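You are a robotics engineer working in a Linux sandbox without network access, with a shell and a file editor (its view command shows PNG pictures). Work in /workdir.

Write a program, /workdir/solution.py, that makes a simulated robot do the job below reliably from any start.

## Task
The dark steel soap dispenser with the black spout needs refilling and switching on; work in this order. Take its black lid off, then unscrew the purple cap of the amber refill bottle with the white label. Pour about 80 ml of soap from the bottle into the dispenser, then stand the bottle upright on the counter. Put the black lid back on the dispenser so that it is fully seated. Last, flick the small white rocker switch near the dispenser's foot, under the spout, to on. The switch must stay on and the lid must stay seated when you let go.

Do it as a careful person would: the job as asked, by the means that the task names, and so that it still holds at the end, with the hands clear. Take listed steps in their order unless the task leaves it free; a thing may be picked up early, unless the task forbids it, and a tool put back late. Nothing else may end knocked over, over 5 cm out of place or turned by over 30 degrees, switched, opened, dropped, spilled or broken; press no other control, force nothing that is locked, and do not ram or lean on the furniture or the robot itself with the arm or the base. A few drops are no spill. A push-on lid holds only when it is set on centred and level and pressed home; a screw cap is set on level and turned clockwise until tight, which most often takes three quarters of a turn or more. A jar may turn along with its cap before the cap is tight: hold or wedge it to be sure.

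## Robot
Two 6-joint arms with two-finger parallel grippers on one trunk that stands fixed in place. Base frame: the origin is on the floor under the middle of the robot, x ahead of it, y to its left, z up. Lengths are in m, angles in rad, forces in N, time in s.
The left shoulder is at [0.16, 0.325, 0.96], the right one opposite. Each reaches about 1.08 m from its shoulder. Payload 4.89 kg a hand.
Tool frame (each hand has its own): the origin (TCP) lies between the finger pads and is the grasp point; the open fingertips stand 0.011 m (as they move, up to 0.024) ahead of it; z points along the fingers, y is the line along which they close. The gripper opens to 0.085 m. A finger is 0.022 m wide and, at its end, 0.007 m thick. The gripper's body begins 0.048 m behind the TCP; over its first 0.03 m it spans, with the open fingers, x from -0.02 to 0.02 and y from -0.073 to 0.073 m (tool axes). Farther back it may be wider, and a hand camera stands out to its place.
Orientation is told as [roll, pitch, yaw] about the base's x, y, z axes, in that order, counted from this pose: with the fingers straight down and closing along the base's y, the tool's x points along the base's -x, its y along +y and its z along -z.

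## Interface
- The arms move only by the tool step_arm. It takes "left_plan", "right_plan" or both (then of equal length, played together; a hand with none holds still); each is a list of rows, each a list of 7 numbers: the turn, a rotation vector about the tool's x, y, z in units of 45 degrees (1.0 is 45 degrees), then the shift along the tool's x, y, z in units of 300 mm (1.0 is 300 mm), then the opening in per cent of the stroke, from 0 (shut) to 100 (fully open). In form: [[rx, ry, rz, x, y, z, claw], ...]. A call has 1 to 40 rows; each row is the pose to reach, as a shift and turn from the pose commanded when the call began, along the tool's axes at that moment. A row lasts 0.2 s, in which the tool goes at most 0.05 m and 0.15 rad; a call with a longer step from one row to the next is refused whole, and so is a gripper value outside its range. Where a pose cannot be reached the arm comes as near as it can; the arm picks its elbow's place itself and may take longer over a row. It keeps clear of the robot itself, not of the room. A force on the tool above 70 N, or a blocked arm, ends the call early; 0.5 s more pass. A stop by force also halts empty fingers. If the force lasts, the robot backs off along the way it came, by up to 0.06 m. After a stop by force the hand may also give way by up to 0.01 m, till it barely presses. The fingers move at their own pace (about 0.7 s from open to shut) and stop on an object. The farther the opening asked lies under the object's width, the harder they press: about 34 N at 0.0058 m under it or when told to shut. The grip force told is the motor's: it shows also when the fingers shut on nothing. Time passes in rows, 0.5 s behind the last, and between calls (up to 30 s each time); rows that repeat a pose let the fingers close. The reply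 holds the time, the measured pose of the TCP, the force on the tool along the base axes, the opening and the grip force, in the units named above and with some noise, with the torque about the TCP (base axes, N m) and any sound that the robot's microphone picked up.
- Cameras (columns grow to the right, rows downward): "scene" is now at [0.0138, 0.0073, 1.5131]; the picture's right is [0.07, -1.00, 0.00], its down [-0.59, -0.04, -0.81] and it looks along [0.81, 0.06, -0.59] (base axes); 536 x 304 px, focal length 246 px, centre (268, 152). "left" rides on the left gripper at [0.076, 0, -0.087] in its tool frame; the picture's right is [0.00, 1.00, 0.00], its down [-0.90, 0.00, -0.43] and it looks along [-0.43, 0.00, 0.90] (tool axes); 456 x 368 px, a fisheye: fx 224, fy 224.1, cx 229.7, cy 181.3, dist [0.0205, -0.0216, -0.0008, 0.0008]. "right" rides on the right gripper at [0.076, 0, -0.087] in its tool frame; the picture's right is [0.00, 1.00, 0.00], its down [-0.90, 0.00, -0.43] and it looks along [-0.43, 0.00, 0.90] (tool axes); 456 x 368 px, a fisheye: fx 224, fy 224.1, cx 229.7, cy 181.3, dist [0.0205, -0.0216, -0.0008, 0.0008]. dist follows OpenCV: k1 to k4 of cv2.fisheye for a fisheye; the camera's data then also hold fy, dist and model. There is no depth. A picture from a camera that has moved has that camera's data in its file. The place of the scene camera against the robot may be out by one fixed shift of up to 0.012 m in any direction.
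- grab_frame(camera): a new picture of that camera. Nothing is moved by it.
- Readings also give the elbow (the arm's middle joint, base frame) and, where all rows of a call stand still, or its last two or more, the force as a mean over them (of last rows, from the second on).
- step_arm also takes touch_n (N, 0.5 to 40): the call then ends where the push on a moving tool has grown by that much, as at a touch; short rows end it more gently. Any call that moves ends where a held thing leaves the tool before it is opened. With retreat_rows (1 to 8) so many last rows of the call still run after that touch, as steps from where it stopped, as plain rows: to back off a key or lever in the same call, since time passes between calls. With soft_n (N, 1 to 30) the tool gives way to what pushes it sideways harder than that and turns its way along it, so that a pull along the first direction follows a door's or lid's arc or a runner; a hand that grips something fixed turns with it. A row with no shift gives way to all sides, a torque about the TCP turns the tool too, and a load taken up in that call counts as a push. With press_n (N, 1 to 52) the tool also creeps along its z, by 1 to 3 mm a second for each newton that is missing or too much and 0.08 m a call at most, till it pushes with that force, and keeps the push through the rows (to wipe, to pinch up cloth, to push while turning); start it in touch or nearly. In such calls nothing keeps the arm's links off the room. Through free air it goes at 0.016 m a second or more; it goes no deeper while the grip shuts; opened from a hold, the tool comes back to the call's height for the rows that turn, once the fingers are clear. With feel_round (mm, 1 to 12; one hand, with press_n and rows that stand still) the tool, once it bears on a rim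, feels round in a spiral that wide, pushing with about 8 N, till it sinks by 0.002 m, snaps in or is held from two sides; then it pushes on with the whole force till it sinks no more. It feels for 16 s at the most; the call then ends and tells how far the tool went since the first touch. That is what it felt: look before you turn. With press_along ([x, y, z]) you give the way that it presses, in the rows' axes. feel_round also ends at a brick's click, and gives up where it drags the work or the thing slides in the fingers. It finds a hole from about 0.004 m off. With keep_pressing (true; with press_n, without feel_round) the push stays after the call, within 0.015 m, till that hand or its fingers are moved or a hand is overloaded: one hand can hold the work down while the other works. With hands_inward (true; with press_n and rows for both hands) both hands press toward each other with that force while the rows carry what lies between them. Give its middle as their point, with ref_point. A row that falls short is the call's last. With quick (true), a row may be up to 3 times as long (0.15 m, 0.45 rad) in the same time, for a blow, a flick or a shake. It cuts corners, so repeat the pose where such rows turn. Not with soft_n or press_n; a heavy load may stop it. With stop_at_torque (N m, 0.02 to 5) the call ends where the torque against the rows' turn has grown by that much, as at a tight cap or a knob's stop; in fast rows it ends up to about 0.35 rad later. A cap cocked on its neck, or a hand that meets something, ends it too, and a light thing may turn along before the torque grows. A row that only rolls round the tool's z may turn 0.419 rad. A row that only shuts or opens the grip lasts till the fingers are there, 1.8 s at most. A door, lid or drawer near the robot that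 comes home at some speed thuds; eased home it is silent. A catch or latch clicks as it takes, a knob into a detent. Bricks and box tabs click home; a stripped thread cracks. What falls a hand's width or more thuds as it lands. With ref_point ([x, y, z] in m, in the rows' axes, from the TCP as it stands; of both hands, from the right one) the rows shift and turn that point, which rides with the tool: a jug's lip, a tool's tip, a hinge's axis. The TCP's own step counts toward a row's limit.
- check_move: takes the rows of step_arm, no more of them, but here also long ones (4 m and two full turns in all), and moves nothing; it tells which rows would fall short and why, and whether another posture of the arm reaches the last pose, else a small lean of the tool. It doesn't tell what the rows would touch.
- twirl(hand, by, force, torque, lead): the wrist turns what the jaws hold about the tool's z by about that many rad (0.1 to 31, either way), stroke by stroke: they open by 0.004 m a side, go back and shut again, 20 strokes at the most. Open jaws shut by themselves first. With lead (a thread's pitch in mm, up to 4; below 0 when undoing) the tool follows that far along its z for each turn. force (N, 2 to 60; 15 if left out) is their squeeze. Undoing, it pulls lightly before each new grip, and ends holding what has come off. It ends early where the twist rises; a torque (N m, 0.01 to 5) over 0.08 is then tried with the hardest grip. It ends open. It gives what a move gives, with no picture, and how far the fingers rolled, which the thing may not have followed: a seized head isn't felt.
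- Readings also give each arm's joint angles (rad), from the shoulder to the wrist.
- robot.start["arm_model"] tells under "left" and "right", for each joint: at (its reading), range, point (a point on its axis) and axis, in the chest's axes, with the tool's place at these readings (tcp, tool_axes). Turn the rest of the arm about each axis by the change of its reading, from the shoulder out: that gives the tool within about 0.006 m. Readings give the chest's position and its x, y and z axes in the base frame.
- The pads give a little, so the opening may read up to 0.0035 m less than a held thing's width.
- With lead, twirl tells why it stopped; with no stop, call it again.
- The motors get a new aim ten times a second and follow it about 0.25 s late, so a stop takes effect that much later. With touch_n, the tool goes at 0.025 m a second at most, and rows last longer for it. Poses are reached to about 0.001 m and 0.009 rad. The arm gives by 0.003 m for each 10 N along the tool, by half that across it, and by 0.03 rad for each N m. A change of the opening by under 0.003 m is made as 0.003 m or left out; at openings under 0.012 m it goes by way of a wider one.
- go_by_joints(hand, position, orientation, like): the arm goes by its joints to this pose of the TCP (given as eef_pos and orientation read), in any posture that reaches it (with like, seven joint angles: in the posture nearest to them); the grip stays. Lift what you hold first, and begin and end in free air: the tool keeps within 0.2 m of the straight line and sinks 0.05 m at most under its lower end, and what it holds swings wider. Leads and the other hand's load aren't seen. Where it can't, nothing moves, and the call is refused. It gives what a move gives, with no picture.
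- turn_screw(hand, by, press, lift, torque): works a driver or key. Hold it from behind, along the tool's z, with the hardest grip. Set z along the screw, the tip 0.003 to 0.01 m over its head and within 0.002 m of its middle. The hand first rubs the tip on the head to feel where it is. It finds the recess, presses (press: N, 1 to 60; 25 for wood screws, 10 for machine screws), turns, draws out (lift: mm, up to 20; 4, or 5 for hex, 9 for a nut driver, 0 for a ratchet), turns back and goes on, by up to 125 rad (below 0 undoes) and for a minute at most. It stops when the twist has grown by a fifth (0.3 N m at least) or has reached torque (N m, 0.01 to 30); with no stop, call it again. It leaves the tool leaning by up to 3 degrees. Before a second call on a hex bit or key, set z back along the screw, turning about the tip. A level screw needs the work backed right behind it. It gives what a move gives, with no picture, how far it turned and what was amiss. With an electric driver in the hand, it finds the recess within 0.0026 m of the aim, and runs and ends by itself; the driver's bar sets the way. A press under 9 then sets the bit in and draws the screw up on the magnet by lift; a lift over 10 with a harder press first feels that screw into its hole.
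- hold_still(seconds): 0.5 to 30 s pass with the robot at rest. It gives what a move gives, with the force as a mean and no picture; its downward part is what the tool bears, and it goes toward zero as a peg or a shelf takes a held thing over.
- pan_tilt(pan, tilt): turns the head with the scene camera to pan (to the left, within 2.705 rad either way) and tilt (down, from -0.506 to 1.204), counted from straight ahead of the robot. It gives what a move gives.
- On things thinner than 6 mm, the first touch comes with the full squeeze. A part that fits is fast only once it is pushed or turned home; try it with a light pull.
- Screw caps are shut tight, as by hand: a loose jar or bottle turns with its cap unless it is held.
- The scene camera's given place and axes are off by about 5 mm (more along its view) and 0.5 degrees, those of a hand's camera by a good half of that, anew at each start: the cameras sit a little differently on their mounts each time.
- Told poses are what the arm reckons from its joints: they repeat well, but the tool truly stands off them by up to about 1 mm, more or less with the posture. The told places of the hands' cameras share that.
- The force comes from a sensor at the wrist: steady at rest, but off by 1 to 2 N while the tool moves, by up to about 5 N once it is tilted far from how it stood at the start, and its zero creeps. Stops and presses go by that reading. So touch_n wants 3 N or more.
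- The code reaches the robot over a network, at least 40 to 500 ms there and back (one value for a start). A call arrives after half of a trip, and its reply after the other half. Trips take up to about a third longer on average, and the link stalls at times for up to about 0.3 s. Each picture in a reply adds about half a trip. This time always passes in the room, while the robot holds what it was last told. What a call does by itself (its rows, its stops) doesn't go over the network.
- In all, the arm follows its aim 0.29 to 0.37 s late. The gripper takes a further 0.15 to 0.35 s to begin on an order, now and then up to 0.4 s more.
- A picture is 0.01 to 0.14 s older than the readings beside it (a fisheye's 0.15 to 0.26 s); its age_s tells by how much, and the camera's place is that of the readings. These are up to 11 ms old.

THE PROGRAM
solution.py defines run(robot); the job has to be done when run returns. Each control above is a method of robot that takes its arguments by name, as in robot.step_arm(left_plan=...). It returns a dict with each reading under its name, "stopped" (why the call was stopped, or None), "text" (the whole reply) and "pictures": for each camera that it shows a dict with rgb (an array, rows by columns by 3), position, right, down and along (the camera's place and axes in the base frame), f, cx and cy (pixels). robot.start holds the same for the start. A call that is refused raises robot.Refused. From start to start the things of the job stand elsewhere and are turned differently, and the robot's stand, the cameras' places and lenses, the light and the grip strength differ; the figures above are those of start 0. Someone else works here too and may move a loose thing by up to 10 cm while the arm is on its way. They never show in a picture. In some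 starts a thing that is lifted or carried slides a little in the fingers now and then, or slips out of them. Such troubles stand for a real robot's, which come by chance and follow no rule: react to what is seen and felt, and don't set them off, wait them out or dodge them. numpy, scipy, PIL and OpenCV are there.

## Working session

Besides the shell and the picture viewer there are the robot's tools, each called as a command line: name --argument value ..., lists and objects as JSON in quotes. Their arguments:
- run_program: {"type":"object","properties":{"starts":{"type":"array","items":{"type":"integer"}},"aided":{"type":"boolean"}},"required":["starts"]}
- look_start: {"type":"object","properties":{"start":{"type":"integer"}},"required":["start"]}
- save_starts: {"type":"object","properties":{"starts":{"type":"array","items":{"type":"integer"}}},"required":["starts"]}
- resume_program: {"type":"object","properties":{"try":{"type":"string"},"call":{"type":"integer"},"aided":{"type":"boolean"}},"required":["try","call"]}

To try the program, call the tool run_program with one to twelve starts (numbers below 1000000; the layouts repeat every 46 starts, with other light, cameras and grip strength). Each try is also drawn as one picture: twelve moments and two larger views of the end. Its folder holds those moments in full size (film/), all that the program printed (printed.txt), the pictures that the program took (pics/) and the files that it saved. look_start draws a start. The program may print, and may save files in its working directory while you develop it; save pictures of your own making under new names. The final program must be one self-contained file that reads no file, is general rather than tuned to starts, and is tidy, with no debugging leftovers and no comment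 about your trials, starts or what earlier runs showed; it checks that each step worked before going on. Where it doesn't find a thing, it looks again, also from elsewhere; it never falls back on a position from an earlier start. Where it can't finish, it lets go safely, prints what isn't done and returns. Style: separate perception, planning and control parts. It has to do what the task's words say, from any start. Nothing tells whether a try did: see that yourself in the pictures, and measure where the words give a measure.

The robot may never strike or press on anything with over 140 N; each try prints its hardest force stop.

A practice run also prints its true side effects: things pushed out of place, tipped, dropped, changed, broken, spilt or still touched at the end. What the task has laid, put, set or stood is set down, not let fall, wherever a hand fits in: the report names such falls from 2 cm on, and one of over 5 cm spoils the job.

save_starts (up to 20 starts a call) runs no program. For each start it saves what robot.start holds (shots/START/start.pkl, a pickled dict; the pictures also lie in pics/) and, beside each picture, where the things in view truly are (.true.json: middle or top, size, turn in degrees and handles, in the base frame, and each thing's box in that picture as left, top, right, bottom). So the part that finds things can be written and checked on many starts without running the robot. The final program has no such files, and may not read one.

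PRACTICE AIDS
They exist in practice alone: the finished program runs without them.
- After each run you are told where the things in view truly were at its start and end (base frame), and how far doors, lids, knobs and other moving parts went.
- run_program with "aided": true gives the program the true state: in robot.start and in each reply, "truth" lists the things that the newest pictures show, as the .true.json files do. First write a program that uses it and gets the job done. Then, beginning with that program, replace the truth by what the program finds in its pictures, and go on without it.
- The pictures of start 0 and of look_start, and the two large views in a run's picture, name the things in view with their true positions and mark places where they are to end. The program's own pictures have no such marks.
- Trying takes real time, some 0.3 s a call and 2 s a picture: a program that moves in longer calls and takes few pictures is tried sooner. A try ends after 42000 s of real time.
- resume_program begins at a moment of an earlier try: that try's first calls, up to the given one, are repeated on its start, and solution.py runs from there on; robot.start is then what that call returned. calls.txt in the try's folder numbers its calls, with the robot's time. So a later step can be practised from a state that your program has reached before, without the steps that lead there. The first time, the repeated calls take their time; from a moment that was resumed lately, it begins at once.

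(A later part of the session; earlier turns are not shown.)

```bash
cd /workdir; sed -n 811,1200p solution.py
```

```text
# Planning: the arms and what they may run into
# ======================================================================================

LEFT, RIGHT = "left", "right"
OTHER = {LEFT: RIGHT, RIGHT: LEFT}
CAMERA_AT, CAMERA_TILT = np.array([0.076, 0.0, -0.087]), 0.445
MARGIN = 0.006  # the least clearance that a planned pose must have


def side_pose(at, azimuth, dip):
    """The tool pointing along an azimuth, dipped a little, with its camera on top."""
    return Pose(np.asarray(at, float), axes_along(heading(azimuth) * np.cos(dip) - UP * np.sin(dip), UP))


def overhead_pose(at, camera_azimuth, lean=0.0):
    """The tool pointing down, or leaning toward the side that its camera is on."""
    return Pose(np.asarray(at, float), axes_along(-UP, heading(camera_azimuth)) @ turn([0, lean, 0]))


def viewing_pose(target, azimuth, slant, distance):
    """An overhead tool pose whose camera looks at a point along an azimuth, slanting from the vertical."""
    axes = overhead_pose(np.zeros(3), azimuth + np.pi, CAMERA_TILT - slant).axes
    sight = heading(azimuth) * np.sin(slant) - UP * np.cos(slant)
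    return Pose(np.asarray(target) - sight * distance - axes @ CAMERA_AT, axes)


def side_viewing_pose(target, azimuth, slant, distance):
    """The same sight with the camera on top of the tool."""
    axes = side_pose(UP, azimuth, np.pi / 2 - slant - CAMERA_TILT).axes
    sight = heading(azimuth) * np.sin(slant) - UP * np.cos(slant)
    return Pose(np.asarray(target) - sight * distance - axes @ CAMERA_AT, axes)


class Arm:
    """Closed-form kinematics of one arm, elbow up. The right wrist is flipped so that its links
    lie above the tool in a grasp from the side."""

    def __init__(self, start, hand):
        model = start["arm_model"][hand]
        points, axes = np.array(model["point"]), np.array(model["axis"])
        self.side = 1.0 if hand == RIGHT else -1.0
        self.base = points[0] + start["chest position"]
        self.range = np.array(model["range"])
        self.upper = np.linalg.norm(np.cross(points[3] - points[1], axes[1]))
        self.lower = np.linalg.norm(np.cross(points[4] - points[3], axes[1]))
        self.offset = abs((points[5] - points[0]) @ axes[1])
        self.drop = abs((points[6] - points[5]) @ axes[5])
        self.length = abs((model["tcp"] - points[5]) @ axes[6])

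    def bearing(self, point):
        return azimuth_of(point - self.base)

    def joints(self, pose):
        """The seven joint readings at a pose, or None if it is out of reach."""
        z = pose.axes[:, 2]
        wrist = pose.at - z * self.length - self.base
        radius = np.hypot(wrist[0], wrist[1])
        if radius < 1.7 * self.offset:
            return None
        swing = azimuth_of(wrist) - self.side * np.arcsin(self.offset / radius)
        ahead, inward = heading(swing), self.side * heading(swing + np.pi / 2)
        bend = -self.side * np.arccos(np.clip(z @ inward, -1, 1))
        pitch = np.arctan2(self.side * (z @ ahead), self.side * z[2])
        link = np.cos(pitch) * ahead - np.sin(pitch) * UP
        out, up = (wrist - link * self.drop) @ ahead, wrist[2] - link[2] * self.drop
        cosine = (out ** 2 + up ** 2 - self.upper ** 2 - self.lower ** 2) / (2 * self.upper * self.lower)
        if abs(cosine) > 1:
            return None
        elbow = np.arccos(cosine)
        lift = np.arctan2(out, up) - np.arctan2(self.lower * np.sin(elbow), self.upper + self.lower * cosine)
        middle = self.range[4].mean()
        roll = self.side * np.arctan2(link @ pose.axes[:, 1], -link @ pose.axes[:, 0])
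        return np.array([self.side * swing, lift, 0, elbow, middle + wrap(lift + elbow - pitch - middle), bend, roll])

    def frames(self, joints):
        """The tool's pose, and the arm's tubes as (from, to, radius)."""
        swing, lift, _, elbow, nod, bend, roll = joints
        ahead, inward = heading(self.side * swing), self.side * heading(self.side * swing + np.pi / 2)
        pitch = lift + elbow - nod
        link = np.cos(pitch) * ahead - np.sin(pitch) * UP
        middle = self.base + self.upper * (np.sin(lift) * ahead + np.cos(lift) * UP)
        first = middle + self.lower * (np.sin(lift + elbow) * ahead + np.cos(lift + elbow) * UP)
        second = first + inward * self.offset
        third = second + link * self.drop
        z = inward * np.cos(bend) - (np.sin(pitch) * ahead + np.cos(pitch) * UP) * np.sin(bend)
        tubes = [(middle, first - 0.01 * unit(first - middle), 0.058),
                 (first - 0.025 * inward, second, 0.047),
                 (second - 0.025 * link, third, 0.047),
                 (third - 0.025 * z, third + (self.length - 0.105) * z, 0.044)]
        return Pose(third + z * self.length, axes_along(z, turn(z * self.side * roll) @ -link)), tubes

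    def slack(self, joints):
        """How far the arm is from a stretched elbow, a joint's stop, and a straight or folded wrist, as a length."""
        span = np.sqrt(self.upper ** 2 + self.lower ** 2 + 2 * self.upper * self.lower * np.cos(joints[3]))
        to_stops = np.minimum(joints - self.range[:, 0], self.range[:, 1] - joints)[[0, 1, 4, 5, 6]].min()
        to_wrist_limits = min(abs(joints[5]) - deg(12), deg(143) - abs(joints[5]))
        return min(self.upper + self.lower - span - 0.001, 0.05 * to_stops, 0.1 * to_wrist_limits)

    def balls(self, joints, pose, width):
        """Balls (x, y, z, radius) that fill the arm; the last four are the fingers."""
        links = [np.linspace([*a, radius], [*b, radius], count)
                 for (a, b, radius), count in zip(self.frames(joints)[1], (13, 6, 6, 6))]
        tip, half = finger_reach(width), width / 2
        camera = [(0.084, 0, -0.102, 0.031), (0.05, 0, -0.115, 0.02)]
        hand = camera + [(-0.035, 0, -0.096, 0.017), (-0.025, 0.025, -0.096, 0.017), (-0.025, -0.025, -0.096, 0.017)]
        for y, z, radius in ((0.02, -0.075, 0.022), (0.04 + 0.2 * width, -0.066, 0.018),
                             (half + 0.014, tip - 0.056, 0.016),
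                             (half + 0.005, tip - 0.032, 0.011), (half + 0.004, tip - 0.011, 0.011)):
            hand += [(0, y, z, radius), (0, -y, z, radius)]
        return np.vstack(links + [placed(np.array(hand), pose)])


def placed(balls, pose):
    return np.column_stack([pose.point(balls[:, :3]), balls[:, 3]])


def foot_balls(radii, x=0.0, size=0.007):
    return [(*point, size) for point in ring(np.subtract(radii, size), size, x, count=8)]


# What each thing fills where it stands, as slabs: (x of the middle, half length, half width, rounding, bottom, top).
SLABS = {
    "dispenser": [(BODY_X, 0, 0, BODY_RADIUS, 0, RIM_HEIGHT + LID_HEIGHT),
                  (0.07, 0.036, 0.014, 0.003, 0.146, SPOUT_TOP),
                  (0.04, 0.002, 0.01, 0.004, 0.015, RIM_HEIGHT)],
    "bottle": [(0, 0, 0, BOTTLE_RADIUS, 0, 0.152), (0, 0, 0, 0.022, 0, CAP_TOP)],
    "beam": [(0.092, 0.02, 0.01, 0.005, 0, RIM_HEIGHT)],  # where the live sensor would see a hand
    "lid": [(0, 0, 0, LID_RADII[1], 0, LID_HEIGHT)],
    "cap": [(0, 0, 0, CAP_RADIUS, 0, CAP_TOP - CAP_BOTTOM)],
}
# What it fills when carried, as balls in its own frame.
CARRIED = {
    "dispenser": np.array([(BODY_X, 0, z, BODY_RADIUS) for z in (0.04, 0.07, 0.1, 0.13)]
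                          + foot_balls([BODY_RADIUS], BODY_X)
                          + [(x, 0, 0.162, 0.019) for x in (0.05, 0.072, 0.094)]),
    "bottle": np.array([(0, 0, z, BOTTLE_RADIUS) for z in (0.04, 0.07, 0.1, 0.13)] + foot_balls([BOTTLE_RADIUS])
                       + [(0, 0, 0.166, 0.021), (0, 0, 0.19, 0.014)]),
    "lid": np.array(foot_balls(LID_RADII)),
    "cap": np.array(foot_balls([CAP_RADIUS])),
}
FOOT_RADIUS = {"dispenser": 0.046, "bottle": BOTTLE_RADIUS, "lid": LID_RADII[1], "cap": CAP_RADIUS}


def distance_to(name, pose, points):
    x, y, z = pose.local(points).T
    gaps = []
    for middle, length, width, rounding, bottom, top in SLABS[name]:
        level = np.hypot(np.maximum(np.abs(x - middle) - length, 0), np.maximum(np.abs(y) - width, 0)) - rounding
        gaps.append(np.hypot(np.maximum(level, 0), np.maximum(np.maximum(bottom - z, z - top), 0)))
    return np.min(gaps, axis=0)


def detours(start, goal, sidesteps):
    """Corners of ways between two poses, the plainest first: straight, backing off, over things, stepping aside."""
    def over(first, last, rise):
        if rise is None:
            return [first, last]
        top = max(first.at[2], last.at[2]) + rise
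        return [first, first.raised(top - first.at[2]), last.raised(top - last.at[2]), last]

    def extra_length(way):
        back_out, back_in, rise = way
        return back_out + back_in + (-0.01 if rise is None else 2 * rise)

    ways = itertools.product((0, 0.05, 0.1, 0.16), (0, 0.05, 0.1, 0.16), (None, 0, 0.03, 0.07, 0.12, 0.18))
    for back_out, back_in, rise in sorted(ways, key=extra_length):
        yield over(start.backed(back_out), goal.backed(back_in), rise)
    dice = np.random.default_rng(0)
    for size in np.linspace(0.3, 1, sidesteps):
        first, last = (end.shifted(size * dice.uniform([-0.15, -0.15, -0.03], [0.15, 0.15, 0.1])
                                   * (dice.random() < 0.7)) for end in (start, goal))
        yield over(first, last, None if dice.random() < 0.5 else 0.2 * size * dice.random())


@dataclass(frozen=True)
class Load:
    name: str
    seat: Pose  # the thing's pose in the tool's frame


@dataclass(frozen=True)
class World:
    """All that planning knows. `things` are those that stand free; `bulk` is the balls that each arm fills."""
    arms: dict
    counter: Counter
    things: dict
    bulk: dict = field(default_factory=dict)
    allowance: float = 0.0  # is added to every clearance

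    def having(self, **poses):
        """The same world with things put elsewhere, or taken out by None."""
        return replace(self, things={name: pose for name, pose in {**self.things, **poses}.items() if pose is not None})

    def without_arms(self):
        return replace(self, bulk={})

    def with_arm(self, hand, poses, width, load=None):
        """The same world with an arm filling all of some poses."""
        balls = np.vstack([self.balls(hand, pose, width, load) for pose in poses])
        return replace(self, bulk={**self.bulk, hand: balls})

    def balls(self, hand, pose, width, load=None):
        joints = self.arms[hand].joints(pose)
        own = np.zeros((0, 4)) if joints is None else self.arms[hand].balls(joints, pose, width)
        return np.vstack([placed(CARRIED[load.name], pose @ load.seat), own]) if load else own

    def clearance(self, hand, poses, width, load=None, touching=(), enough=MARGIN):
        """The least room that an arm has over some poses; it stops early once that is under `enough`.
        The fingers may come as near as they like to the things named in `touching`, and a load to the bare counter."""
        least, arm, others = np.inf, self.arms[hand], self.bulk.get(OTHER[hand], ())
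        first = len(CARRIED[load.name]) if load else 0
        for pose in poses:
            joints = arm.joints(pose)
            if joints is None:
                return -1.0
            balls = self.balls(hand, pose, width, load)
            points, radii = balls[:, :3], balls[:, 3]
            over_top, from_clutter = self.counter.distance(points) - radii
            gaps = [arm.slack(joints), over_top[first:-4 if touching else None].min(), from_clutter.min()]
            for name, place in self.things.items():
                gaps.append((distance_to(name, place, points) - radii)[:-4 if name in touching else None].min())
            if len(others):
                gaps.append((cdist(points, others[:, :3]) - radii[:, None] - others[:, 3]).min() - 0.005)
            least = min(least, min(gaps) + self.allowance)
            if least < enough:
                break
        return least

    def spots_for(self, name, wish, clear_of=(), step=0.02, overhang=-0.012):
        """Places on bare counter where a thing can stand clear of the others and of some balls,
        the nearest and least crowded first."""
        spots = grid_round(np.r_[wish[:2], self.counter.level], 0.6, step)
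        spots = spots[self.counter.room_at(spots) >= FOOT_RADIUS[name] - overhang]
        crowding = np.maximum(FOOT_RADIUS[name] + 0.04 - self.counter.distance(spots)[1], 0)
        for spot in spots[np.argsort(np.linalg.norm(spots - wish, axis=1) + 3 * crowding)]:
            own = placed(CARRIED[name][np.abs(CARRIED[name][:, 0]) < BODY_RADIUS], Pose(spot))
            gaps = [(distance_to(other, pose, own[:, :3]) - own[:, 3]).min()
                    for other, pose in self.things.items() if other != name]
            if len(clear_of):
                gaps.append((cdist(own[:, :3], clear_of[:, :3]) - own[:, 3:] - clear_of[:, 3]).min())
            if min(gaps, default=1.0) >= 0.025:
                yield spot

    def route(self, hand, start, goal, width, load=None, touching=(), stride=0.035):
        """Poses that lead to a goal through free space, giving things a wide berth if possible, else a narrow one."""
        ends = [self.clearance(hand, [pose], width, load, touching) for pose in (start, goal)]
        if ends[1] < 0:
            return None
        for wanted, sidesteps in ((0.018, 0), (MARGIN, 400)):
            needed = min(wanted, min(ends) - 0.002)
            for corners in detours(start, goal, sidesteps):
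                path = self.join(hand, [start, *corners, goal], stride)
                if path and self.keeps_clear(hand, path, width, load, touching, needed, wanted):
                    return path
        return None

    def keeps_clear(self, hand, path, width, load, touching, near_ends, between):
        middle = [pose for pose in path if min(pose.gap_to(end)[0] for end in (path[0], path[-1])) > 0.07]
        return (self.clearance(hand, middle, width, load, touching, between) >= between
                and self.clearance(hand, path, width, load, touching, near_ends) >= near_ends)

    def join(self, hand, corners, stride):
        """Straight legs between corners; the wrist rolls the long way round where the short way meets its stop."""
        arm, path = self.arms[hand], [corners[0]]
        for corner in corners[1:]:
            before, after = arm.joints(path[-1]), arm.joints(corner)
            if before is None or after is None:
                return None
            stops = [corner]
            if abs(after[6] - before[6]) > 2.0:
                stops = [Pose(path[-1].at + (corner.at - path[-1].at) * part,
                              arm.frames(before + (after - before) * part)[0].axes)
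                         for part in (0.25, 0.5, 0.75)] + stops
            for stop in stops:
                if max(path[-1].gap_to(stop)) > 1e-5:
                    path += path[-1].line_to(stop, stride)
        return path


# ======================================================================================
# Planning: grasps, places and the paths of the single steps
# ======================================================================================

AMPLE = 0.015  # clearance beyond which one pose is as good as another
PINCH = 0.004  # how much of the margin may be given up where there is no other way
STANDOFF, CAP_STANDOFF, LIFT = {LEFT: 0.065, RIGHT: 0.10}, 0.045, 0.008
LID_SEAT = Pose(UP * RIM_HEIGHT)
GRIP_WIDTH = {"dispenser": 0.072, "bottle": 0.063, "lid": 0.0684, "cap": 0.033}
STEADYING_GRIP = (0.068, deg(8))  # height of the TCP over the counter, and dip of the tool
BOTTLE_GRIP = (0.10, deg(5))
BODY_GRIP_HEIGHT, CAP_GRIP_HEIGHT = 0.134, 0.2075
BOTTLE_IN_HAND = Load("bottle", side_pose(UP * BOTTLE_GRIP[0], 0.0, BOTTLE_GRIP[1]).inverse())
OVERTURNING_LEANS = deg([-42, 72])  # of the tool, in taking an upturned lid up and in setting it down
POKE_HEIGHT, POKE_STANDOFF, POKE_CORNER = 0.042, 0.07, np.array([0.010, 0.006, 0.022])


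def either_way(*degrees):
    return deg([0, *(sign * angle for angle in degrees for sign in (1, -1))])


def way_in(grasp, standoff):
    return [grasp.backed(distance) for distance in np.linspace(0, standoff, 5)]


def roomiest(candidates, room):
    """The first candidate with ample room; else one with about the most; None if none has enough."""
    best, needed = None, MARGIN
    for candidate in candidates:
        found = room(candidate)
        if found >= AMPLE:
            return candidate
        if found >= needed:
            best, needed = candidate, found + 0.002
    return best


def at_a_pinch(plan, world, *arguments):
    """A plan with the usual clearance, or else with less: nothing stands exactly where it was meant to."""
    return plan(world, *arguments) or plan(replace(world, allowance=PINCH), *arguments)


def grasp_room(world, hand, name, grasp, standoff=None):
    return world.clearance(hand, way_in(grasp, standoff or STANDOFF[hand]), WIDE_OPEN, touching=[name])


def holding_room(world, hand, load, place):
    """Room for holding a load just over a place."""
    grasp = (place @ load.seat.inverse()).raised(LIFT)
    return world.having(**{load.name: None}).clearance(hand, [grasp], GRIP_WIDTH[load.name], load, [load.name])


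def setting_room(world, hand, load, place):
    """Room for setting a load down at a place and drawing the open hand back."""
    held = holding_room(world, hand, load, place)
    if held < MARGIN:
        return held
    return min(held, grasp_room(world.having(**{load.name: place}), hand, load.name, place @ load.seat.inverse()))


def can_carry(world, hand, load, start, place):
    goal = (place @ load.seat.inverse()).raised(LIFT)
    return bool(world.having(**{load.name: None}).route(hand, start, goal, GRIP_WIDTH[load.name], load, [load.name]))


SWINGS = either_way(10, 20, 30, 40, 50, 60, 70, 80)
SWINGS_DOWN = np.sort(SWINGS)[-4::-1]


def side_grasps(world, foot, height, dip, swings=SWINGS):
    bearing = world.arms[RIGHT].bearing(foot)
    return [side_pose(foot + UP * height, bearing + swing, dip) for swing in swings]


def lid_grips(lid, leans=either_way(10, 20, 30, 42), across=False):
    """Grips on the ends of the oval lid, or across it, with the lower corners of the fingertips a little above
    its underside. The more the tool leans, the nearer those come to the lid's middle."""
    grips, width = [], 2 * LID_RADII[0] if across else GRIP_WIDTH["lid"]
    for lean, side in itertools.product(leans, (np.pi, 0.0)):
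        way, azimuth = -1 if lean < 0 else 1, lid.yaw + side + across * np.pi / 2
        corner = lid.at + UP * 0.003 + way * heading(azimuth) * (0.015 * abs(lean) - FINGER_HALF_WIDTH)
        from_corner = np.array([way * FINGER_HALF_WIDTH, 0.0, -finger_reach(width)])
        grips.append(overhead_pose(corner, azimuth, lean) @ Pose(from_corner))
    return grips


def body_grips(dispenser):
    """Grips from above on the dispenser's body, with the spout between the fingers."""
    return [overhead_pose(dispenser.point((BODY_X, 0, BODY_GRIP_HEIGHT)), dispenser.yaw + side + swing, lean)
            for lean in either_way(15, 28) for swing in either_way(25) for side in (np.pi, 0.0)]


def plan_lid_pull(world):
    grips = lid_grips(world.things["dispenser"] @ LID_SEAT)
    return roomiest(grips, lambda grip: grasp_room(world, LEFT, "dispenser", grip))


def plan_steadying(world):
    """A side grasp on the dispenser that leaves the other hand room at the lid."""
    def room(grasp):
        own = grasp_room(world.without_arms(), RIGHT, "dispenser", grasp)
        return own if own >= MARGIN and plan_lid_pull(world.with_arm(RIGHT, [grasp], GRIP_WIDTH["dispenser"])) else -1.0

    return roomiest(side_grasps(world, world.things["dispenser"].point((BODY_X, 0, 0)), *STEADYING_GRIP), room)


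def plan_lid_pick(world):
    """A grip on the lid where it lies that also serves to put it on."""
    lid, seated = world.things["lid"], world.things["dispenser"] @ LID_SEAT
    return roomiest(lid_grips(lid), lambda grip: min(
        grasp_room(world, LEFT, "lid", grip), grasp_room(world, LEFT, "dispenser", seated @ lid.inverse() @ grip)))
```

```bash
cd /workdir; sed -n 1201,1530p solution.py
```

```text
def plan_lid_fetch(world):
    """Any grip on the lid where it lies."""
    grips = lid_grips(world.things["lid"]) + lid_grips(world.things["lid"], across=True)
    return roomiest(grips, lambda grip: grasp_room(world, LEFT, "lid", grip))


def plan_overturning_grip(world):
    grips = lid_grips(world.things["lid"], OVERTURNING_LEANS[:1])
    return roomiest(grips, lambda grip: grasp_room(world, LEFT, "lid", grip))


def plan_overturning(world, load, tool):
    """A place where the held lid stands on its edge, leaning so far that it tips onto its other face when let go."""
    spots = itertools.islice(world.spots_for("lid", tool.at, step=0.03, overhang=-0.02), 120)
    for spot, swing in itertools.product(spots, either_way(15, 30, 45, 60)):
        azimuth = world.arms[LEFT].bearing(spot) + swing
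        lid = overhead_pose(spot, azimuth, OVERTURNING_LEANS[1]) @ load.seat
        edge = min(lid.point(ring(LID_RADII, LID_HEIGHT)), key=lambda point: point[2])
        place = lid.shifted(spot + LID_RADII[0] * heading(azimuth) - edge)
        if (setting_room(world, LEFT, load, place) >= MARGIN
                and plan_lid_fetch(world.having(lid=Pose.standing(spot, azimuth)))
                and can_carry(world, LEFT, load, tool, place)):
            return place
    return None


def plan_bottle_grasp(world, swings=SWINGS):
    grasps = side_grasps(world, world.things["bottle"].at, *BOTTLE_GRIP, swings)
    return roomiest(grasps, lambda grasp: grasp_room(world, RIGHT, "bottle", grasp))


def plan_twist(world):
    """A grip on the cap from which the wrist can roll all the way round."""
    bottle = world.things["bottle"]
    bearing = world.arms[LEFT].bearing(bottle.at)
    grips = [Pose(bottle.point(UP * CAP_GRIP_HEIGHT), axes_along(-bottle.axes[:, 2], -heading(bearing + roll)))
             for roll in either_way(50, 100, 140)]
    fits = grasp_room(world, LEFT, "bottle", grips[0], CAP_STANDOFF) >= MARGIN
    return grips[0] if fits and world.clearance(LEFT, grips, 0.05, touching=["bottle"]) >= MARGIN else None


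def bottle_places(world, load, spot, swings=SWINGS):
    """The held bottle upright on a spot, for each direction that the hand may come from."""
    grasps = side_grasps(world, spot, 0, 0, swings)
    return [Pose.standing(spot, azimuth_of(grasp.axes[:, 2]) - azimuth_of(load.seat.axes[2])) for grasp in grasps]


def plan_bottle_place(world, load, spots, suits=lambda world: True):
    """The first of some spots on which the held bottle can be stood, and which suits what follows."""
    for spot in spots:
        if suits(world.without_arms().having(bottle=Pose(spot))):
            place = roomiest(bottle_places(world, load, spot), lambda place: setting_room(world, RIGHT, load, place))
            if place and suits(world.having(bottle=place).with_arm(
                    RIGHT, [place @ load.seat.inverse()], GRIP_WIDTH["bottle"])):
                return place
    return None


def plan_twist_place(world, load=BOTTLE_IN_HAND):
    """A place where the other hand reaches the cap. The bottle stays in the hand, so that may be at the very edge."""
    dispenser = world.things["dispenser"].at
    spots = (spot for overhang in (-0.012, 0.008)
             for spot in world.spots_for("bottle", dispenser - [0, 0.2, 0], (), 0.015, overhang)
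             if spot[1] < dispenser[1])
    return plan_bottle_place(world, load, spots, plan_twist)


def plan_bottle_turn(world, load):
    """A place nearer to the dispenser, where both cameras get at the bottle, and a good turn, clockwise if possible."""
    here = world.things["bottle"]
    spots = itertools.islice(world.spots_for("bottle", (here.at + world.things["dispenser"].at) / 2, step=0.04), 80)
    places = (place for spot in spots for place in bottle_places(world, load, spot, -SWINGS_DOWN)
              if abs(wrap(place.yaw - here.yaw)) > deg(45))
    return next((place for place in places if setting_room(world, RIGHT, load, place) >= AMPLE), None)


def plan_rest(world, hand, load, tool, wish, clear_of, suits):
    """A place on the counter near `wish` for what a hand holds at `tool`, which suits what follows."""
    def room(place):
        found = setting_room(world, hand, load, place)
        above = Pose(np.r_[(place @ load.seat.inverse()).at[:2], tool.at[2]], tool.axes)
        found = min(found, world.clearance(hand, [above], GRIP_WIDTH[load.name], load) + MARGIN)
        if found < MARGIN or not suits(world.without_arms().having(**{load.name: place})):
            return -1.0
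        return found if can_carry(world, hand, load, tool, place) else -1.0

    spots = itertools.islice(world.spots_for(load.name, wish, clear_of, 0.025), 400)
    yaw = (tool @ load.seat).yaw
    return roomiest((Pose.standing(spot, yaw + swing) for spot in spots for swing in either_way(45, 90)), room)


def plan_body_grip(world, goal):
    """A grip with which the dispenser can be taken up where it stands and set down at a goal."""
    def room(grip):
        found = grasp_room(world, LEFT, "dispenser", grip)
        return found if found < MARGIN else min(found, moving_room(world, grip, goal, setting_room))

    return roomiest(body_grips(world.things["dispenser"]), room)


def moving_room(world, grip, goal, room_at_goal):
    """Room at the goal for the dispenser in a grip; none if the wrist would meet its stop on the way."""
    load, arm = Load("dispenser", grip.inverse() @ world.things["dispenser"]), world.arms[LEFT]
    room = room_at_goal(world, LEFT, load, goal)
    if room < MARGIN or abs(arm.joints(grip)[6] - arm.joints(goal @ load.seat.inverse())[6]) >= np.pi:
        return -1.0
    return room


def plan_dispenser_place(world, needs):
    """The nearest place to which the dispenser can be moved so that all the planners in `needs` find a way."""
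    here = world.things["dispenser"]
    for spot in itertools.islice(world.spots_for("dispenser", here.at, step=0.03), 150):
        for swing in either_way(45, 90):
            place = Pose.standing(spot, here.yaw + swing)
            farther = place.shifted(0.015 * heading(world.arms[RIGHT].bearing(spot)))
            worlds = [world.having(dispenser=pose, bottle=None) for pose in (farther, place)]
            if all(need(moved) for moved in worlds for need in needs) and plan_body_grip(world, place):
                return place
    return None


def plan_way_home(world, home):
    """The dispenser's own place, or else the nearest one to which it can be moved."""
    spots = itertools.chain([home.at], itertools.islice(world.spots_for("dispenser", home.at, step=0.015), 100))
    places = (Pose.standing(spot, home.yaw + swing) for spot in spots for swing in either_way(15))
    return next((place for place in places if plan_body_grip(world, place)), None)


STEEPEST, POUR_MARGIN = deg(RETAINED[0][1]), 0.008


def tilt_leaving(millilitres):
    return deg(np.interp(millilitres, *zip(*RETAINED)))


@dataclass(frozen=True)
class Pour:
    """A way to pour: the hand points along `azimuth` and rolls the mouth to its left (`side` 1) or right (-1)."""
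    azimuth: float
    side: int
    rise: float

    def pose(self, dispenser, seat, tilt):
        toward = heading(self.azimuth + self.side * np.pi / 2)
        axes = turn(np.cross(UP, toward) * tilt) @ turn(UP * (self.azimuth - azimuth_of(seat.axes[2])))
        height = RIM_HEIGHT + 0.046 + self.rise + 0.05 * max(np.cos(tilt), 0)
        short = np.interp(tilt, deg([0, 40, 60, 70]), [0.14, 0.08, 0.02, 0.003])
        mouth = dispenser.point((BODY_X, 0, height)) - toward * short
        return Pose(mouth - axes[:, 2] * MOUTH_HEIGHT, axes) @ seat.inverse()

    def sweep(self, dispenser, seat):
        return [self.pose(dispenser, seat, tilt) for tilt in deg([100, 0, 126, 80, 60, 40, 20])]


def possible_pours(world, load):
    world, dispenser = world.having(bottle=None).without_arms(), world.things["dispenser"]
    bearing = world.arms[RIGHT].bearing(dispenser.at)
    pours = [Pour(bearing + swing, side, rise)
             for rise in (0.0, 0.016) for side in (1, -1) for swing in either_way(15, 30, 45, 60)]
    return (pour for pour in pours if world.clearance(
        RIGHT, pour.sweep(dispenser, load.seat), GRIP_WIDTH["bottle"], load, enough=POUR_MARGIN) >= POUR_MARGIN)


def plan_pour(world):
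    return next(possible_pours(world, BOTTLE_IN_HAND), None)


def plan_watched_pour(world, load, tool, passed_over=0):
    """A pour for the bottle held at `tool`, and poses from which the other hand can watch the dispenser meanwhile.
    The first few pours may be `passed_over` until the others have been considered."""
    dispenser, pours = world.things["dispenser"], list(possible_pours(world, load))
    for pour in pours[passed_over:] + pours[:passed_over]:
        busy = world.with_arm(RIGHT, pour.sweep(dispenser, load.seat) + [tool], GRIP_WIDTH["bottle"], load)
        looks = [look for distance, slant in ((0.32, 48), (0.4, 60), (0.48, 45))
                 for look in plan_looks(busy, LEFT, dispenser.at + UP * 0.1, distance, deg(slant))]
        if looks:
            return pour, looks
    return None


@dataclass(frozen=True)
class Poke:
    """A push on the rocker's upper half with one corner of the shut fingers. The hand comes from the side, at
    `angle` to the push, so that it is never under the spout, whose sensor would let soap out."""
    angle: float

    def pose(self, dispenser, depth=0.0, height=POKE_HEIGHT):
        inward = -dispenser.axes[:, 0]
        axes = turn(np.cross(UP, inward) * deg(14)) @ side_pose(UP, azimuth_of(inward) + self.angle, deg(8)).axes
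        corner = POKE_CORNER * [1, np.sign(self.angle), 1]
        return Pose(dispenser.point((SWITCH_X - depth, 0, height)) - axes @ corner, axes)

    def ready(self, dispenser):
        return self.pose(dispenser, -0.013)

    def sweep(self, dispenser):
        return way_in(self.ready(dispenser), POKE_STANDOFF) + [self.pose(dispenser)]


def plan_poke(world):
    dispenser = world.things["dispenser"]
    return roomiest([Poke(deg(angle)) for angle in (65, -65, 58, -58, 72, -72)],
                    lambda poke: world.clearance(RIGHT, poke.sweep(dispenser), 0.0, touching=["dispenser"]))


def plan_switching(world, grips=None):
    """The grip that holds the dispenser, the place and turn at which the switch can be reached, and the poke."""
    world, here = world.without_arms(), world.things["dispenser"]
    grips = grips or [grip for grip in body_grips(here) if grasp_room(world, LEFT, "dispenser", grip) >= MARGIN]
    spots = itertools.chain([here.at], itertools.islice(world.spots_for("dispenser", here.at, step=0.04), 60))
    for spot, swing in itertools.product(spots, either_way(*range(15, 166, 15))):
        place = Pose.standing(spot, here.yaw + swing)
        moved = world.having(dispenser=place)
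        if plan_poke(moved):
            for grip in grips:
                if moving_room(world, grip, place, holding_room) >= MARGIN:
                    poke = plan_poke(moved.with_arm(LEFT, [place @ here.inverse() @ grip], GRIP_WIDTH["dispenser"]))
                    if poke:
                        return grip, place, poke
    return None


def plan_looks(world, hand, target, distance, slant):
    """Poses from which a hand's camera has a free sight of a point; those from the arm's own side first."""
    bearing, looks = world.arms[hand].bearing(target), []
    for swing in either_way(50, 80, 25):
        pose = (viewing_pose if hand == LEFT else side_viewing_pose)(target, bearing + swing, slant, distance)
        sight = np.linspace(pose.point(CAMERA_AT), target, 12)[:-3]
        blocks = [distance_to(name, place, sight).min() for name, place in world.things.items()]
        blocks += [(cdist(sight, balls[:, :3]) - balls[:, 3]).min()
                   for owner, balls in world.bulk.items() if owner != hand]
        if min(blocks, default=1.0) > 0.004 and world.clearance(hand, [pose], WIDE_OPEN, enough=AMPLE) >= AMPLE:
            looks.append(pose)
    return looks


# ======================================================================================
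# Control: robot calls
# ======================================================================================

class Setback(Exception):
    """Something did not go as planned; the step has to start over."""


def require(result, trouble):
    if not result:
        raise Setback(trouble)
    return result


class Driver:
    """Turns poses into rows, and replies into poses, forces, sounds and views."""

    def __init__(self, robot):
        self.robot, self.reading, self.sounds = robot, robot.start, set()
        self.opening = {hand: self.width(hand) for hand in OTHER}
        self.mounts = {hand: [] for hand in OTHER}  # every reading of each camera's offset

    def call(self, control, **arguments):
        try:
            self.reading = getattr(self.robot, control)(**arguments)
        except self.robot.Refused as refusal:
            raise Setback(f"{control} was refused: {refusal}") from refusal
        heard = [line for line in self.reading["text"].splitlines() if line.startswith("heard")]
        self.sounds.update(re.findall(r"\w+", " ".join(heard)))
        return self.reading

    def pose(self, hand):
        axes = Rotation.from_euler("xyz", self.reading[f"{hand}_orientation"]).as_matrix() @ FINGERS_DOWN
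        return Pose(np.array(self.reading[f"{hand}_eef_pos"], float), axes)

    def width(self, hand):
        return self.reading[f"{hand}_gripper_width"]

    def force(self, hand):
        return np.array(self.reading[f"{hand}_wrist_force"], float)

    def wait(self, seconds):
        self.call("hold_still", seconds=seconds)

    def play(self, hand, poses, **options):
        """Runs one call through some poses and tells whether it got to their end."""
        start, claw = self.pose(hand), float(np.clip(100 * self.opening[hand] / WIDE_OPEN, 0, 100))
        rows = [np.r_[turn_vector(start.axes.T @ pose.axes) / deg(45), start.local(pose.at) / 0.3, claw].tolist()
                for pose in poses]
        return not self.call("step_arm", **{f"{hand}_plan": rows}, **options)["stopped"]

    def follow(self, hand, path, **options):
        """Goes along a path through free space."""
        for first in range(0, len(path), 38):
            poses = self.pose(hand).line_to(path[first]) + path[first + 1:first + 38]
            finished = self.play(hand, (poses + poses[-1:])[-40:], **options)
            require(finished, f"the {hand} hand was stopped: {self.reading['stopped']}")
            distance, angle = self.pose(hand).gap_to(poses[-1])
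            require(distance < 0.012 and angle < 0.08, f"the {hand} hand fell short of its goal")

    def move(self, hand, goal, stride=0.025, **options):
        self.follow(hand, self.pose(hand).line_to(goal, stride), **options)

    def push(self, hand, shift, stride=0.002, **options):
        """A short straight move that may meet something; tells whether it was stopped."""
        poses = self.pose(hand).line_to(self.pose(hand).shifted(shift), stride)
        return not self.play(hand, poses + poses[-1:], **options)

    def grip(self, hand, opening):
        """Sets the opening and gives the width that the fingers come to."""
        self.opening[hand] = opening
        self.play(hand, [self.pose(hand)] * 3)
        return self.width(hand)

    def go_by_joints(self, hand, pose, joints):
        angles = Rotation.from_matrix(pose.axes @ FINGERS_DOWN).as_euler("xyz")
        self.call("go_by_joints", hand=hand, position=pose.at.tolist(), orientation=angles.tolist(),
                  like=joints.tolist())

    def view(self, camera):
        picture = self.robot.grab_frame(camera=camera)["pictures"][camera]
        if camera not in OTHER:
            return View(picture)
        tool, width, mounts = self.pose(camera), self.width(camera), self.mounts[camera]
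        if width > WIDE_OPEN - 0.001 or not mounts:
            mounts.append(measure_mount(View(picture, tool, width)))
        return View(picture, tool, width, np.median(mounts, axis=0))


# ======================================================================================
# Control: keeping track of the things
```

```bash
cd /workdir; sed -n 1531,1810p solution.py
```

```text
# ======================================================================================

WORKSPACE, WORKSPACE_REACH = np.array([0.8, 0.0, 0.88]), (0.33, 0.65)
PARKED = {LEFT: viewing_pose((0.52, 0.34, 1.32), deg(-10), deg(48), 0.0),
          RIGHT: side_pose((0.58, -0.44, 1.18), deg(22), deg(18))}
LOOKOUTS = [  # high over the counter, one round after another
    {LEFT: viewing_pose((0.56, -0.05, 1.34), 0.0, deg(45), 0.0),
     RIGHT: side_pose((0.60, -0.22, 1.22), deg(15), deg(24))},
    {LEFT: viewing_pose((0.62, 0.15, 1.33), deg(-15), deg(32), 0.0),
     RIGHT: side_pose((0.66, -0.10, 1.24), deg(10), deg(32))},
    {LEFT: viewing_pose((0.62, 0.50, 1.33), deg(-30), deg(40), 0.0),
     RIGHT: side_pose((0.68, -0.55, 1.22), deg(35), deg(24))},
]
FOUND, CERTAIN = 0.36, 0.5  # outline scores
SEARCHES = {"dispenser": search_dispenser, "bottle": search_bottle, "lid": search_lid, "cap": search_cap}


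class Scene:
    """Where the things are: those that stand free, and those in the hands."""

    def __init__(self, driver, arms):
        self.driver, self.arms = driver, arms
        self.shapes = {"dispenser": CLOSED_DISPENSER, "bottle": CAPPED_BOTTLE, "lid": LID, "cap": CAP}
        self.places, self.loads, self.counter = {}, {LEFT: None, RIGHT: None}, None
        self.seen_in = {}  # the latest views of each thing since it last moved
        self.sensor_live = False

    def carried(self, hand):
        """The hand's load, unless that stands on the counter."""
        load = self.loads[hand]
        return load if load and load.name not in self.places else None

    @property
    def world(self):
        world = World(self.arms, self.counter, dict(self.places))
        for hand in OTHER:
            world = world.with_arm(hand, [self.driver.pose(hand)], self.driver.width(hand), self.carried(hand))
        return world.having(beam=self.places.get("dispenser")) if self.sensor_live else world

    def view(self, camera, target):
        """A new view without the hand's own load and the parts of other arms that are nearer than a target."""
        view = self.driver.view(camera)
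        for hand, balls in self.world.bulk.items():
            if hand != camera:
                nearer = np.linalg.norm(balls[:, :3] - view.eye, axis=1) < np.linalg.norm(target - view.eye)
                view.blank_balls(balls[nearer])
            elif self.carried(hand):
                view.blank_shape(view.usable, self.shapes[self.loads[hand].name], view.tool @ self.loads[hand].seat)
        return view

    def put(self, name, place):
        self.places[name], self.seen_in[name] = self.counter.under(place), []

    def reshape(self, name, shape):
        self.shapes[name], self.seen_in[name] = shape, []

    def search(self, name, views, middle, reach):
        return SEARCHES[name](self.shapes[name], views, np.r_[middle[:2], self.counter.level], reach, self.counter)

    def survey(self, views):
        """Finds the bottle, the counter that it stands on, and the dispenser; tells whether both were there."""
        bottle = search_bottle(self.shapes["bottle"], views, WORKSPACE, WORKSPACE_REACH, height_reach=0.12)
        if bottle.score < FOUND:
            return False
        middle = np.r_[WORKSPACE[:2], bottle.pose.at[2]]
        dispenser = search_dispenser(self.shapes["dispenser"], views, middle, WORKSPACE_REACH)
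        if dispenser.score < FOUND:
            return False
        found = {"bottle": bottle.pose, "dispenser": dispenser.pose}
        level = np.mean([pose.at[2] for pose in found.values()])
        self.counter = Counter(views, level, [(self.shapes[name], pose) for name, pose in found.items()])
        for name, pose in found.items():
            self.put(name, pose)
        return True

    def fit_standing(self, name, views, guess, reaches=WIDE_FIT, height=0.001, turning=True):
        spread = standing_spread(0.006, height, 0.1 if turning and name in ("dispenser", "lid") else FIXED)
        return fit_outline(self.shapes[name], views, self.counter.under(guess), spread, reaches)

    def look_about(self, name, hand, view, match):
        """Weighs a doubtful match against the best ones round about, with the help of the other cameras."""
        before = self.places[name]
        others = [self.view(camera, before.at) for camera in ("scene", OTHER[hand])]
        guesses = [self.search(name, views, before.at, 0.13).pose for views in ([view] + others, [view])]
        rivals = [self.fit_standing(name, [view], guess) for guess in guesses]

        def support(candidate):
            seconds = [self.fit_standing(name, [other], candidate.pose, reaches=(4, 3, 2)) for other in others]
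            backing = np.mean([second.score if second.shown > 0.4 else FOUND for second in seconds])
            return candidate.score + backing + 0.06 * (candidate is match)

        return max([match] + [rival for rival in rivals if rival.shown > 0.25], key=support)

    def track(self, name, hand, close=False):
        """Looks at a standing thing with a hand's camera: where it was, and round about if it is not there.
        From `close` by, where little of it shows, only a clear match near its known place counts."""
        before, turning = self.places[name], hand == LEFT or not close
        view = self.view(hand, before.at + UP * 0.1)
        match = self.fit_standing(name, [view], before, turning=turning)
        if close and (match.score < (FOUND + CERTAIN) / 2 or before.gap_to(match.pose)[0] > 0.01):
            return before
        if match.score < CERTAIN and not close:
            match = self.look_about(name, hand, view, match)
        require(match.score >= FOUND, f"the {name} is not where it was")
        distance, angle = before.gap_to(self.counter.under(match.pose))
        self.seen_in[name] = (self.seen_in[name][-2:] if distance < 0.004 and angle < 0.1 else []) + [view]
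        refined = self.fit_standing(name, self.seen_in[name], match.pose, (4, 3, 2, 2), 0.003, turning).pose
        if hand == RIGHT and match.score >= CERTAIN:
            self.counter.note_level(refined.at[2])
        self.places[name] = self.counter.under(refined)
        return self.places[name]

    def holds(self, hand, name):
        narrowest = 2 * LID_RADII[0] if name == "lid" else GRIP_WIDTH[name]
        return narrowest - 0.007 < self.driver.width(hand) < GRIP_WIDTH[name] + 0.007

    def check_load(self, hand):
        """Looks how the load sits between the pads, where it may have slid or tilted."""
        load, tool = self.loads[hand], self.driver.pose(hand)
        require(self.holds(hand, load.name), f"the {load.name} is not in the hand")
        match = fit_held(load.name, self.shapes[load.name], self.driver.view(hand), tool @ load.seat)
        if match.score >= FOUND:
            self.loads[hand] = Load(load.name, tool.inverse() @ match.pose)
        return self.loads[hand]


# ======================================================================================
# Control: handling
# ======================================================================================

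class Hands:
    """Travelling, grasping, carrying and setting down, each checked as it goes."""

    def __init__(self, driver, scene):
        self.driver, self.scene = driver, scene

    def try_travel(self, hand, goal, touching=(), allowance=0.0):
        """Goes to a pose if there is a free way to it, and tells whether there was."""
        load, world = self.scene.carried(hand), replace(self.scene.world, allowance=allowance)
        stride = 0.02 if load else 0.035
        path = world.route(hand, self.driver.pose(hand), goal, self.driver.width(hand), load, touching, stride)
        if path:
            self.driver.follow(hand, path[1:] or [goal])
        return bool(path)

    def travel(self, hand, goal, touching=()):
        arrived = self.try_travel(hand, goal, touching) or self.try_travel(hand, goal, touching, PINCH)
        require(arrived, f"the {hand} hand has no free way")

    def park(self, hand):
        if max(self.driver.pose(hand).gap_to(PARKED[hand])) > 0.02:
            self.travel(hand, PARKED[hand])

    def visit(self, hand, poses):
        """Goes to one pose after another, leaving out those to which there is no way."""
        return (pose for pose in poses if self.try_travel(hand, pose))

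    def find(self, name, near):
        """Looks for a thing round a place, first from where the hands wait and then from close by."""
        scene = self.scene
        views = [scene.view(camera, near) for camera in ("scene", RIGHT, LEFT)]
        match = scene.search(name, views, near, 0.3)
        target = (match.pose.at if match.score >= FOUND else np.r_[near[:2], scene.counter.level]) + UP * 0.05
        for _ in self.visit(LEFT, plan_looks(scene.world, LEFT, target, 0.33, deg(40))[:4]):
            views.append(scene.view(LEFT, target))
            match = scene.fit_standing(name, views[3:], scene.search(name, views[-3:], near, 0.3).pose)
            if match.score >= CERTAIN:
                break
        self.park(LEFT)
        if match.score >= FOUND:
            scene.put(name, match.pose)
        return match.score >= FOUND

    def approach(self, hand, name, plan, standoff=None):
        """Brings the open fingers round a standing thing. It is looked at before each stretch of the way,
        and the grasp is planned anew if it has moved."""
        standoff, steadied = standoff or STANDOFF[hand], getattr(self.scene.loads[OTHER[hand]], "name", None) == name
        for _ in range(4):
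            planned_for = self.scene.places[name]
            grasp = require(at_a_pinch(plan, self.scene.world), f"there is no room to reach the {name}")

            def aim():
                """The grasp as it goes with the thing; one from the side need not turn with it."""
                now = self.scene.places[name]
                return now @ planned_for.inverse() @ grasp if hand == LEFT else grasp.shifted(now.at - planned_for.at)

            lookout = grasp.backed(standoff + 0.06).raised(0.03 if hand == RIGHT else 0.0)
            far = (self.driver.pose(hand).gap_to(grasp)[0] > 2 * standoff
                   and self.scene.world.clearance(hand, [lookout], WIDE_OPEN) >= AMPLE)
            for stage in (None, 1.0, 0.5, 0.0) if far else (1.0, 0.5, 0.0):
                goal = lookout if stage is None else aim().backed(stage * standoff)
                if stage in (None, 1.0):
                    self.travel(hand, goal)
                else:
                    self.driver.move(hand, goal, 0.01, touch_n=8)
                distance, angle = planned_for.gap_to(self.scene.track(name, hand, close=stage == 0 or steadied))
                if distance > 0.012 or angle > 0.2:
                    self.driver.move(hand, goal if stage is None else goal.backed((1 - stage) * standoff))
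                    break
            else:
                self.driver.move(hand, aim(), 0.004, touch_n=8)
                return
        raise Setback(f"the {name} does not stay where it is")

    def close(self, hand, name, place):
        self.driver.grip(hand, 0.0)
        seat = self.driver.pose(hand).inverse() @ place
        middle = seat.point((BODY_X if name == "dispenser" else 0.0, 0.0, 0.0))
        self.scene.loads[hand] = Load(name, seat.shifted([0.0, -middle[1], 0.0]))
        require(self.scene.holds(hand, name), f"the fingers did not close on the {name}")

    def grasp(self, hand, name, plan):
        if not self.scene.loads[hand]:
            self.approach(hand, name, plan)
            self.close(hand, name, self.scene.places[name])

    def lift(self, hand):
        """Takes the load just off the counter, so that it is carried low."""
        if not self.scene.carried(hand):
            self.driver.move(hand, self.driver.pose(hand).raised(LIFT), 0.004)
            del self.scene.places[self.scene.loads[hand].name]
        return self.scene.check_load(hand)

    def set_down(self, hand, place):
        """Carries the load to a place and lowers it until the counter bears it; the grip stays."""
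        name = self.lift(hand).name
        for _ in range(3):
            self.travel(hand, (place @ self.scene.loads[hand].seat.inverse()).raised(LIFT), [name])
            distance, angle = (self.driver.pose(hand) @ self.scene.check_load(hand).seat).gap_to(place.raised(LIFT))
            if distance < 0.004 and angle < 0.04:
                break
        touched = self.driver.push(hand, -UP * (LIFT + 0.012), 0.0012, touch_n=3.5)
        require(touched, f"the {name} did not meet the counter")
        require(self.scene.holds(hand, name), f"the {name} is not in the hand")
        rests = self.driver.pose(hand) @ self.scene.loads[hand].seat
        self.scene.put(name, Pose.standing(rests.at, 0.0 if name in ("bottle", "cap") else rests.yaw))

    def lay_aside(self, hand, wish, clear_of=(), suits=lambda world: True):
        load = self.lift(hand)
        place = at_a_pinch(plan_rest, self.scene.world, hand, load, self.driver.pose(hand), wish, clear_of, suits)
        self.set_down(hand, require(place, f"there is no place for the {load.name}"))
        self.release(hand)

    def release(self, hand):
        self.driver.grip(hand, WIDE_OPEN)
        self.scene.loads[hand] = None
        self.draw_back(hand)

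    def draw_back(self, hand):
        """Backs the empty hand off, as far as there is room behind it."""
        tool, world = self.driver.pose(hand), self.scene.world

        def room(pose):
            return world.clearance(hand, [pose], self.driver.width(hand), touching=world.things)

        least = min(room(tool), MARGIN) - MARGIN
        way_out = tool.line_to(tool.backed(STANDOFF[hand]), 0.015)
        self.driver.play(hand, [tool, *itertools.takewhile(lambda pose: room(pose) >= least, way_out)])

    def free(self, hand):
        """Gets a hand empty and away from the things, whatever it was doing."""
        load, tool = self.scene.carried(hand), self.driver.pose(hand)
        if load and self.scene.holds(hand, load.name):
            self.lay_aside(hand, (tool @ load.seat).at)
        elif self.scene.loads[hand]:
            self.release(hand)
        elif tool.at[2] < self.scene.counter.level + CAP_TOP + 0.03:
            self.draw_back(hand)

    def bear_down(self, hand, newtons):
        """Presses the load down with about so much force; the arm's give serves as the spring."""
        for _ in range(4):
            missing = newtons - self.driver.force(hand)[2]
            if abs(missing) < 0.15 * newtons + 1:
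                break
            self.driver.push(hand, -UP * np.clip(missing * 0.0003, -0.012, 0.005))


# ======================================================================================
# The job
```

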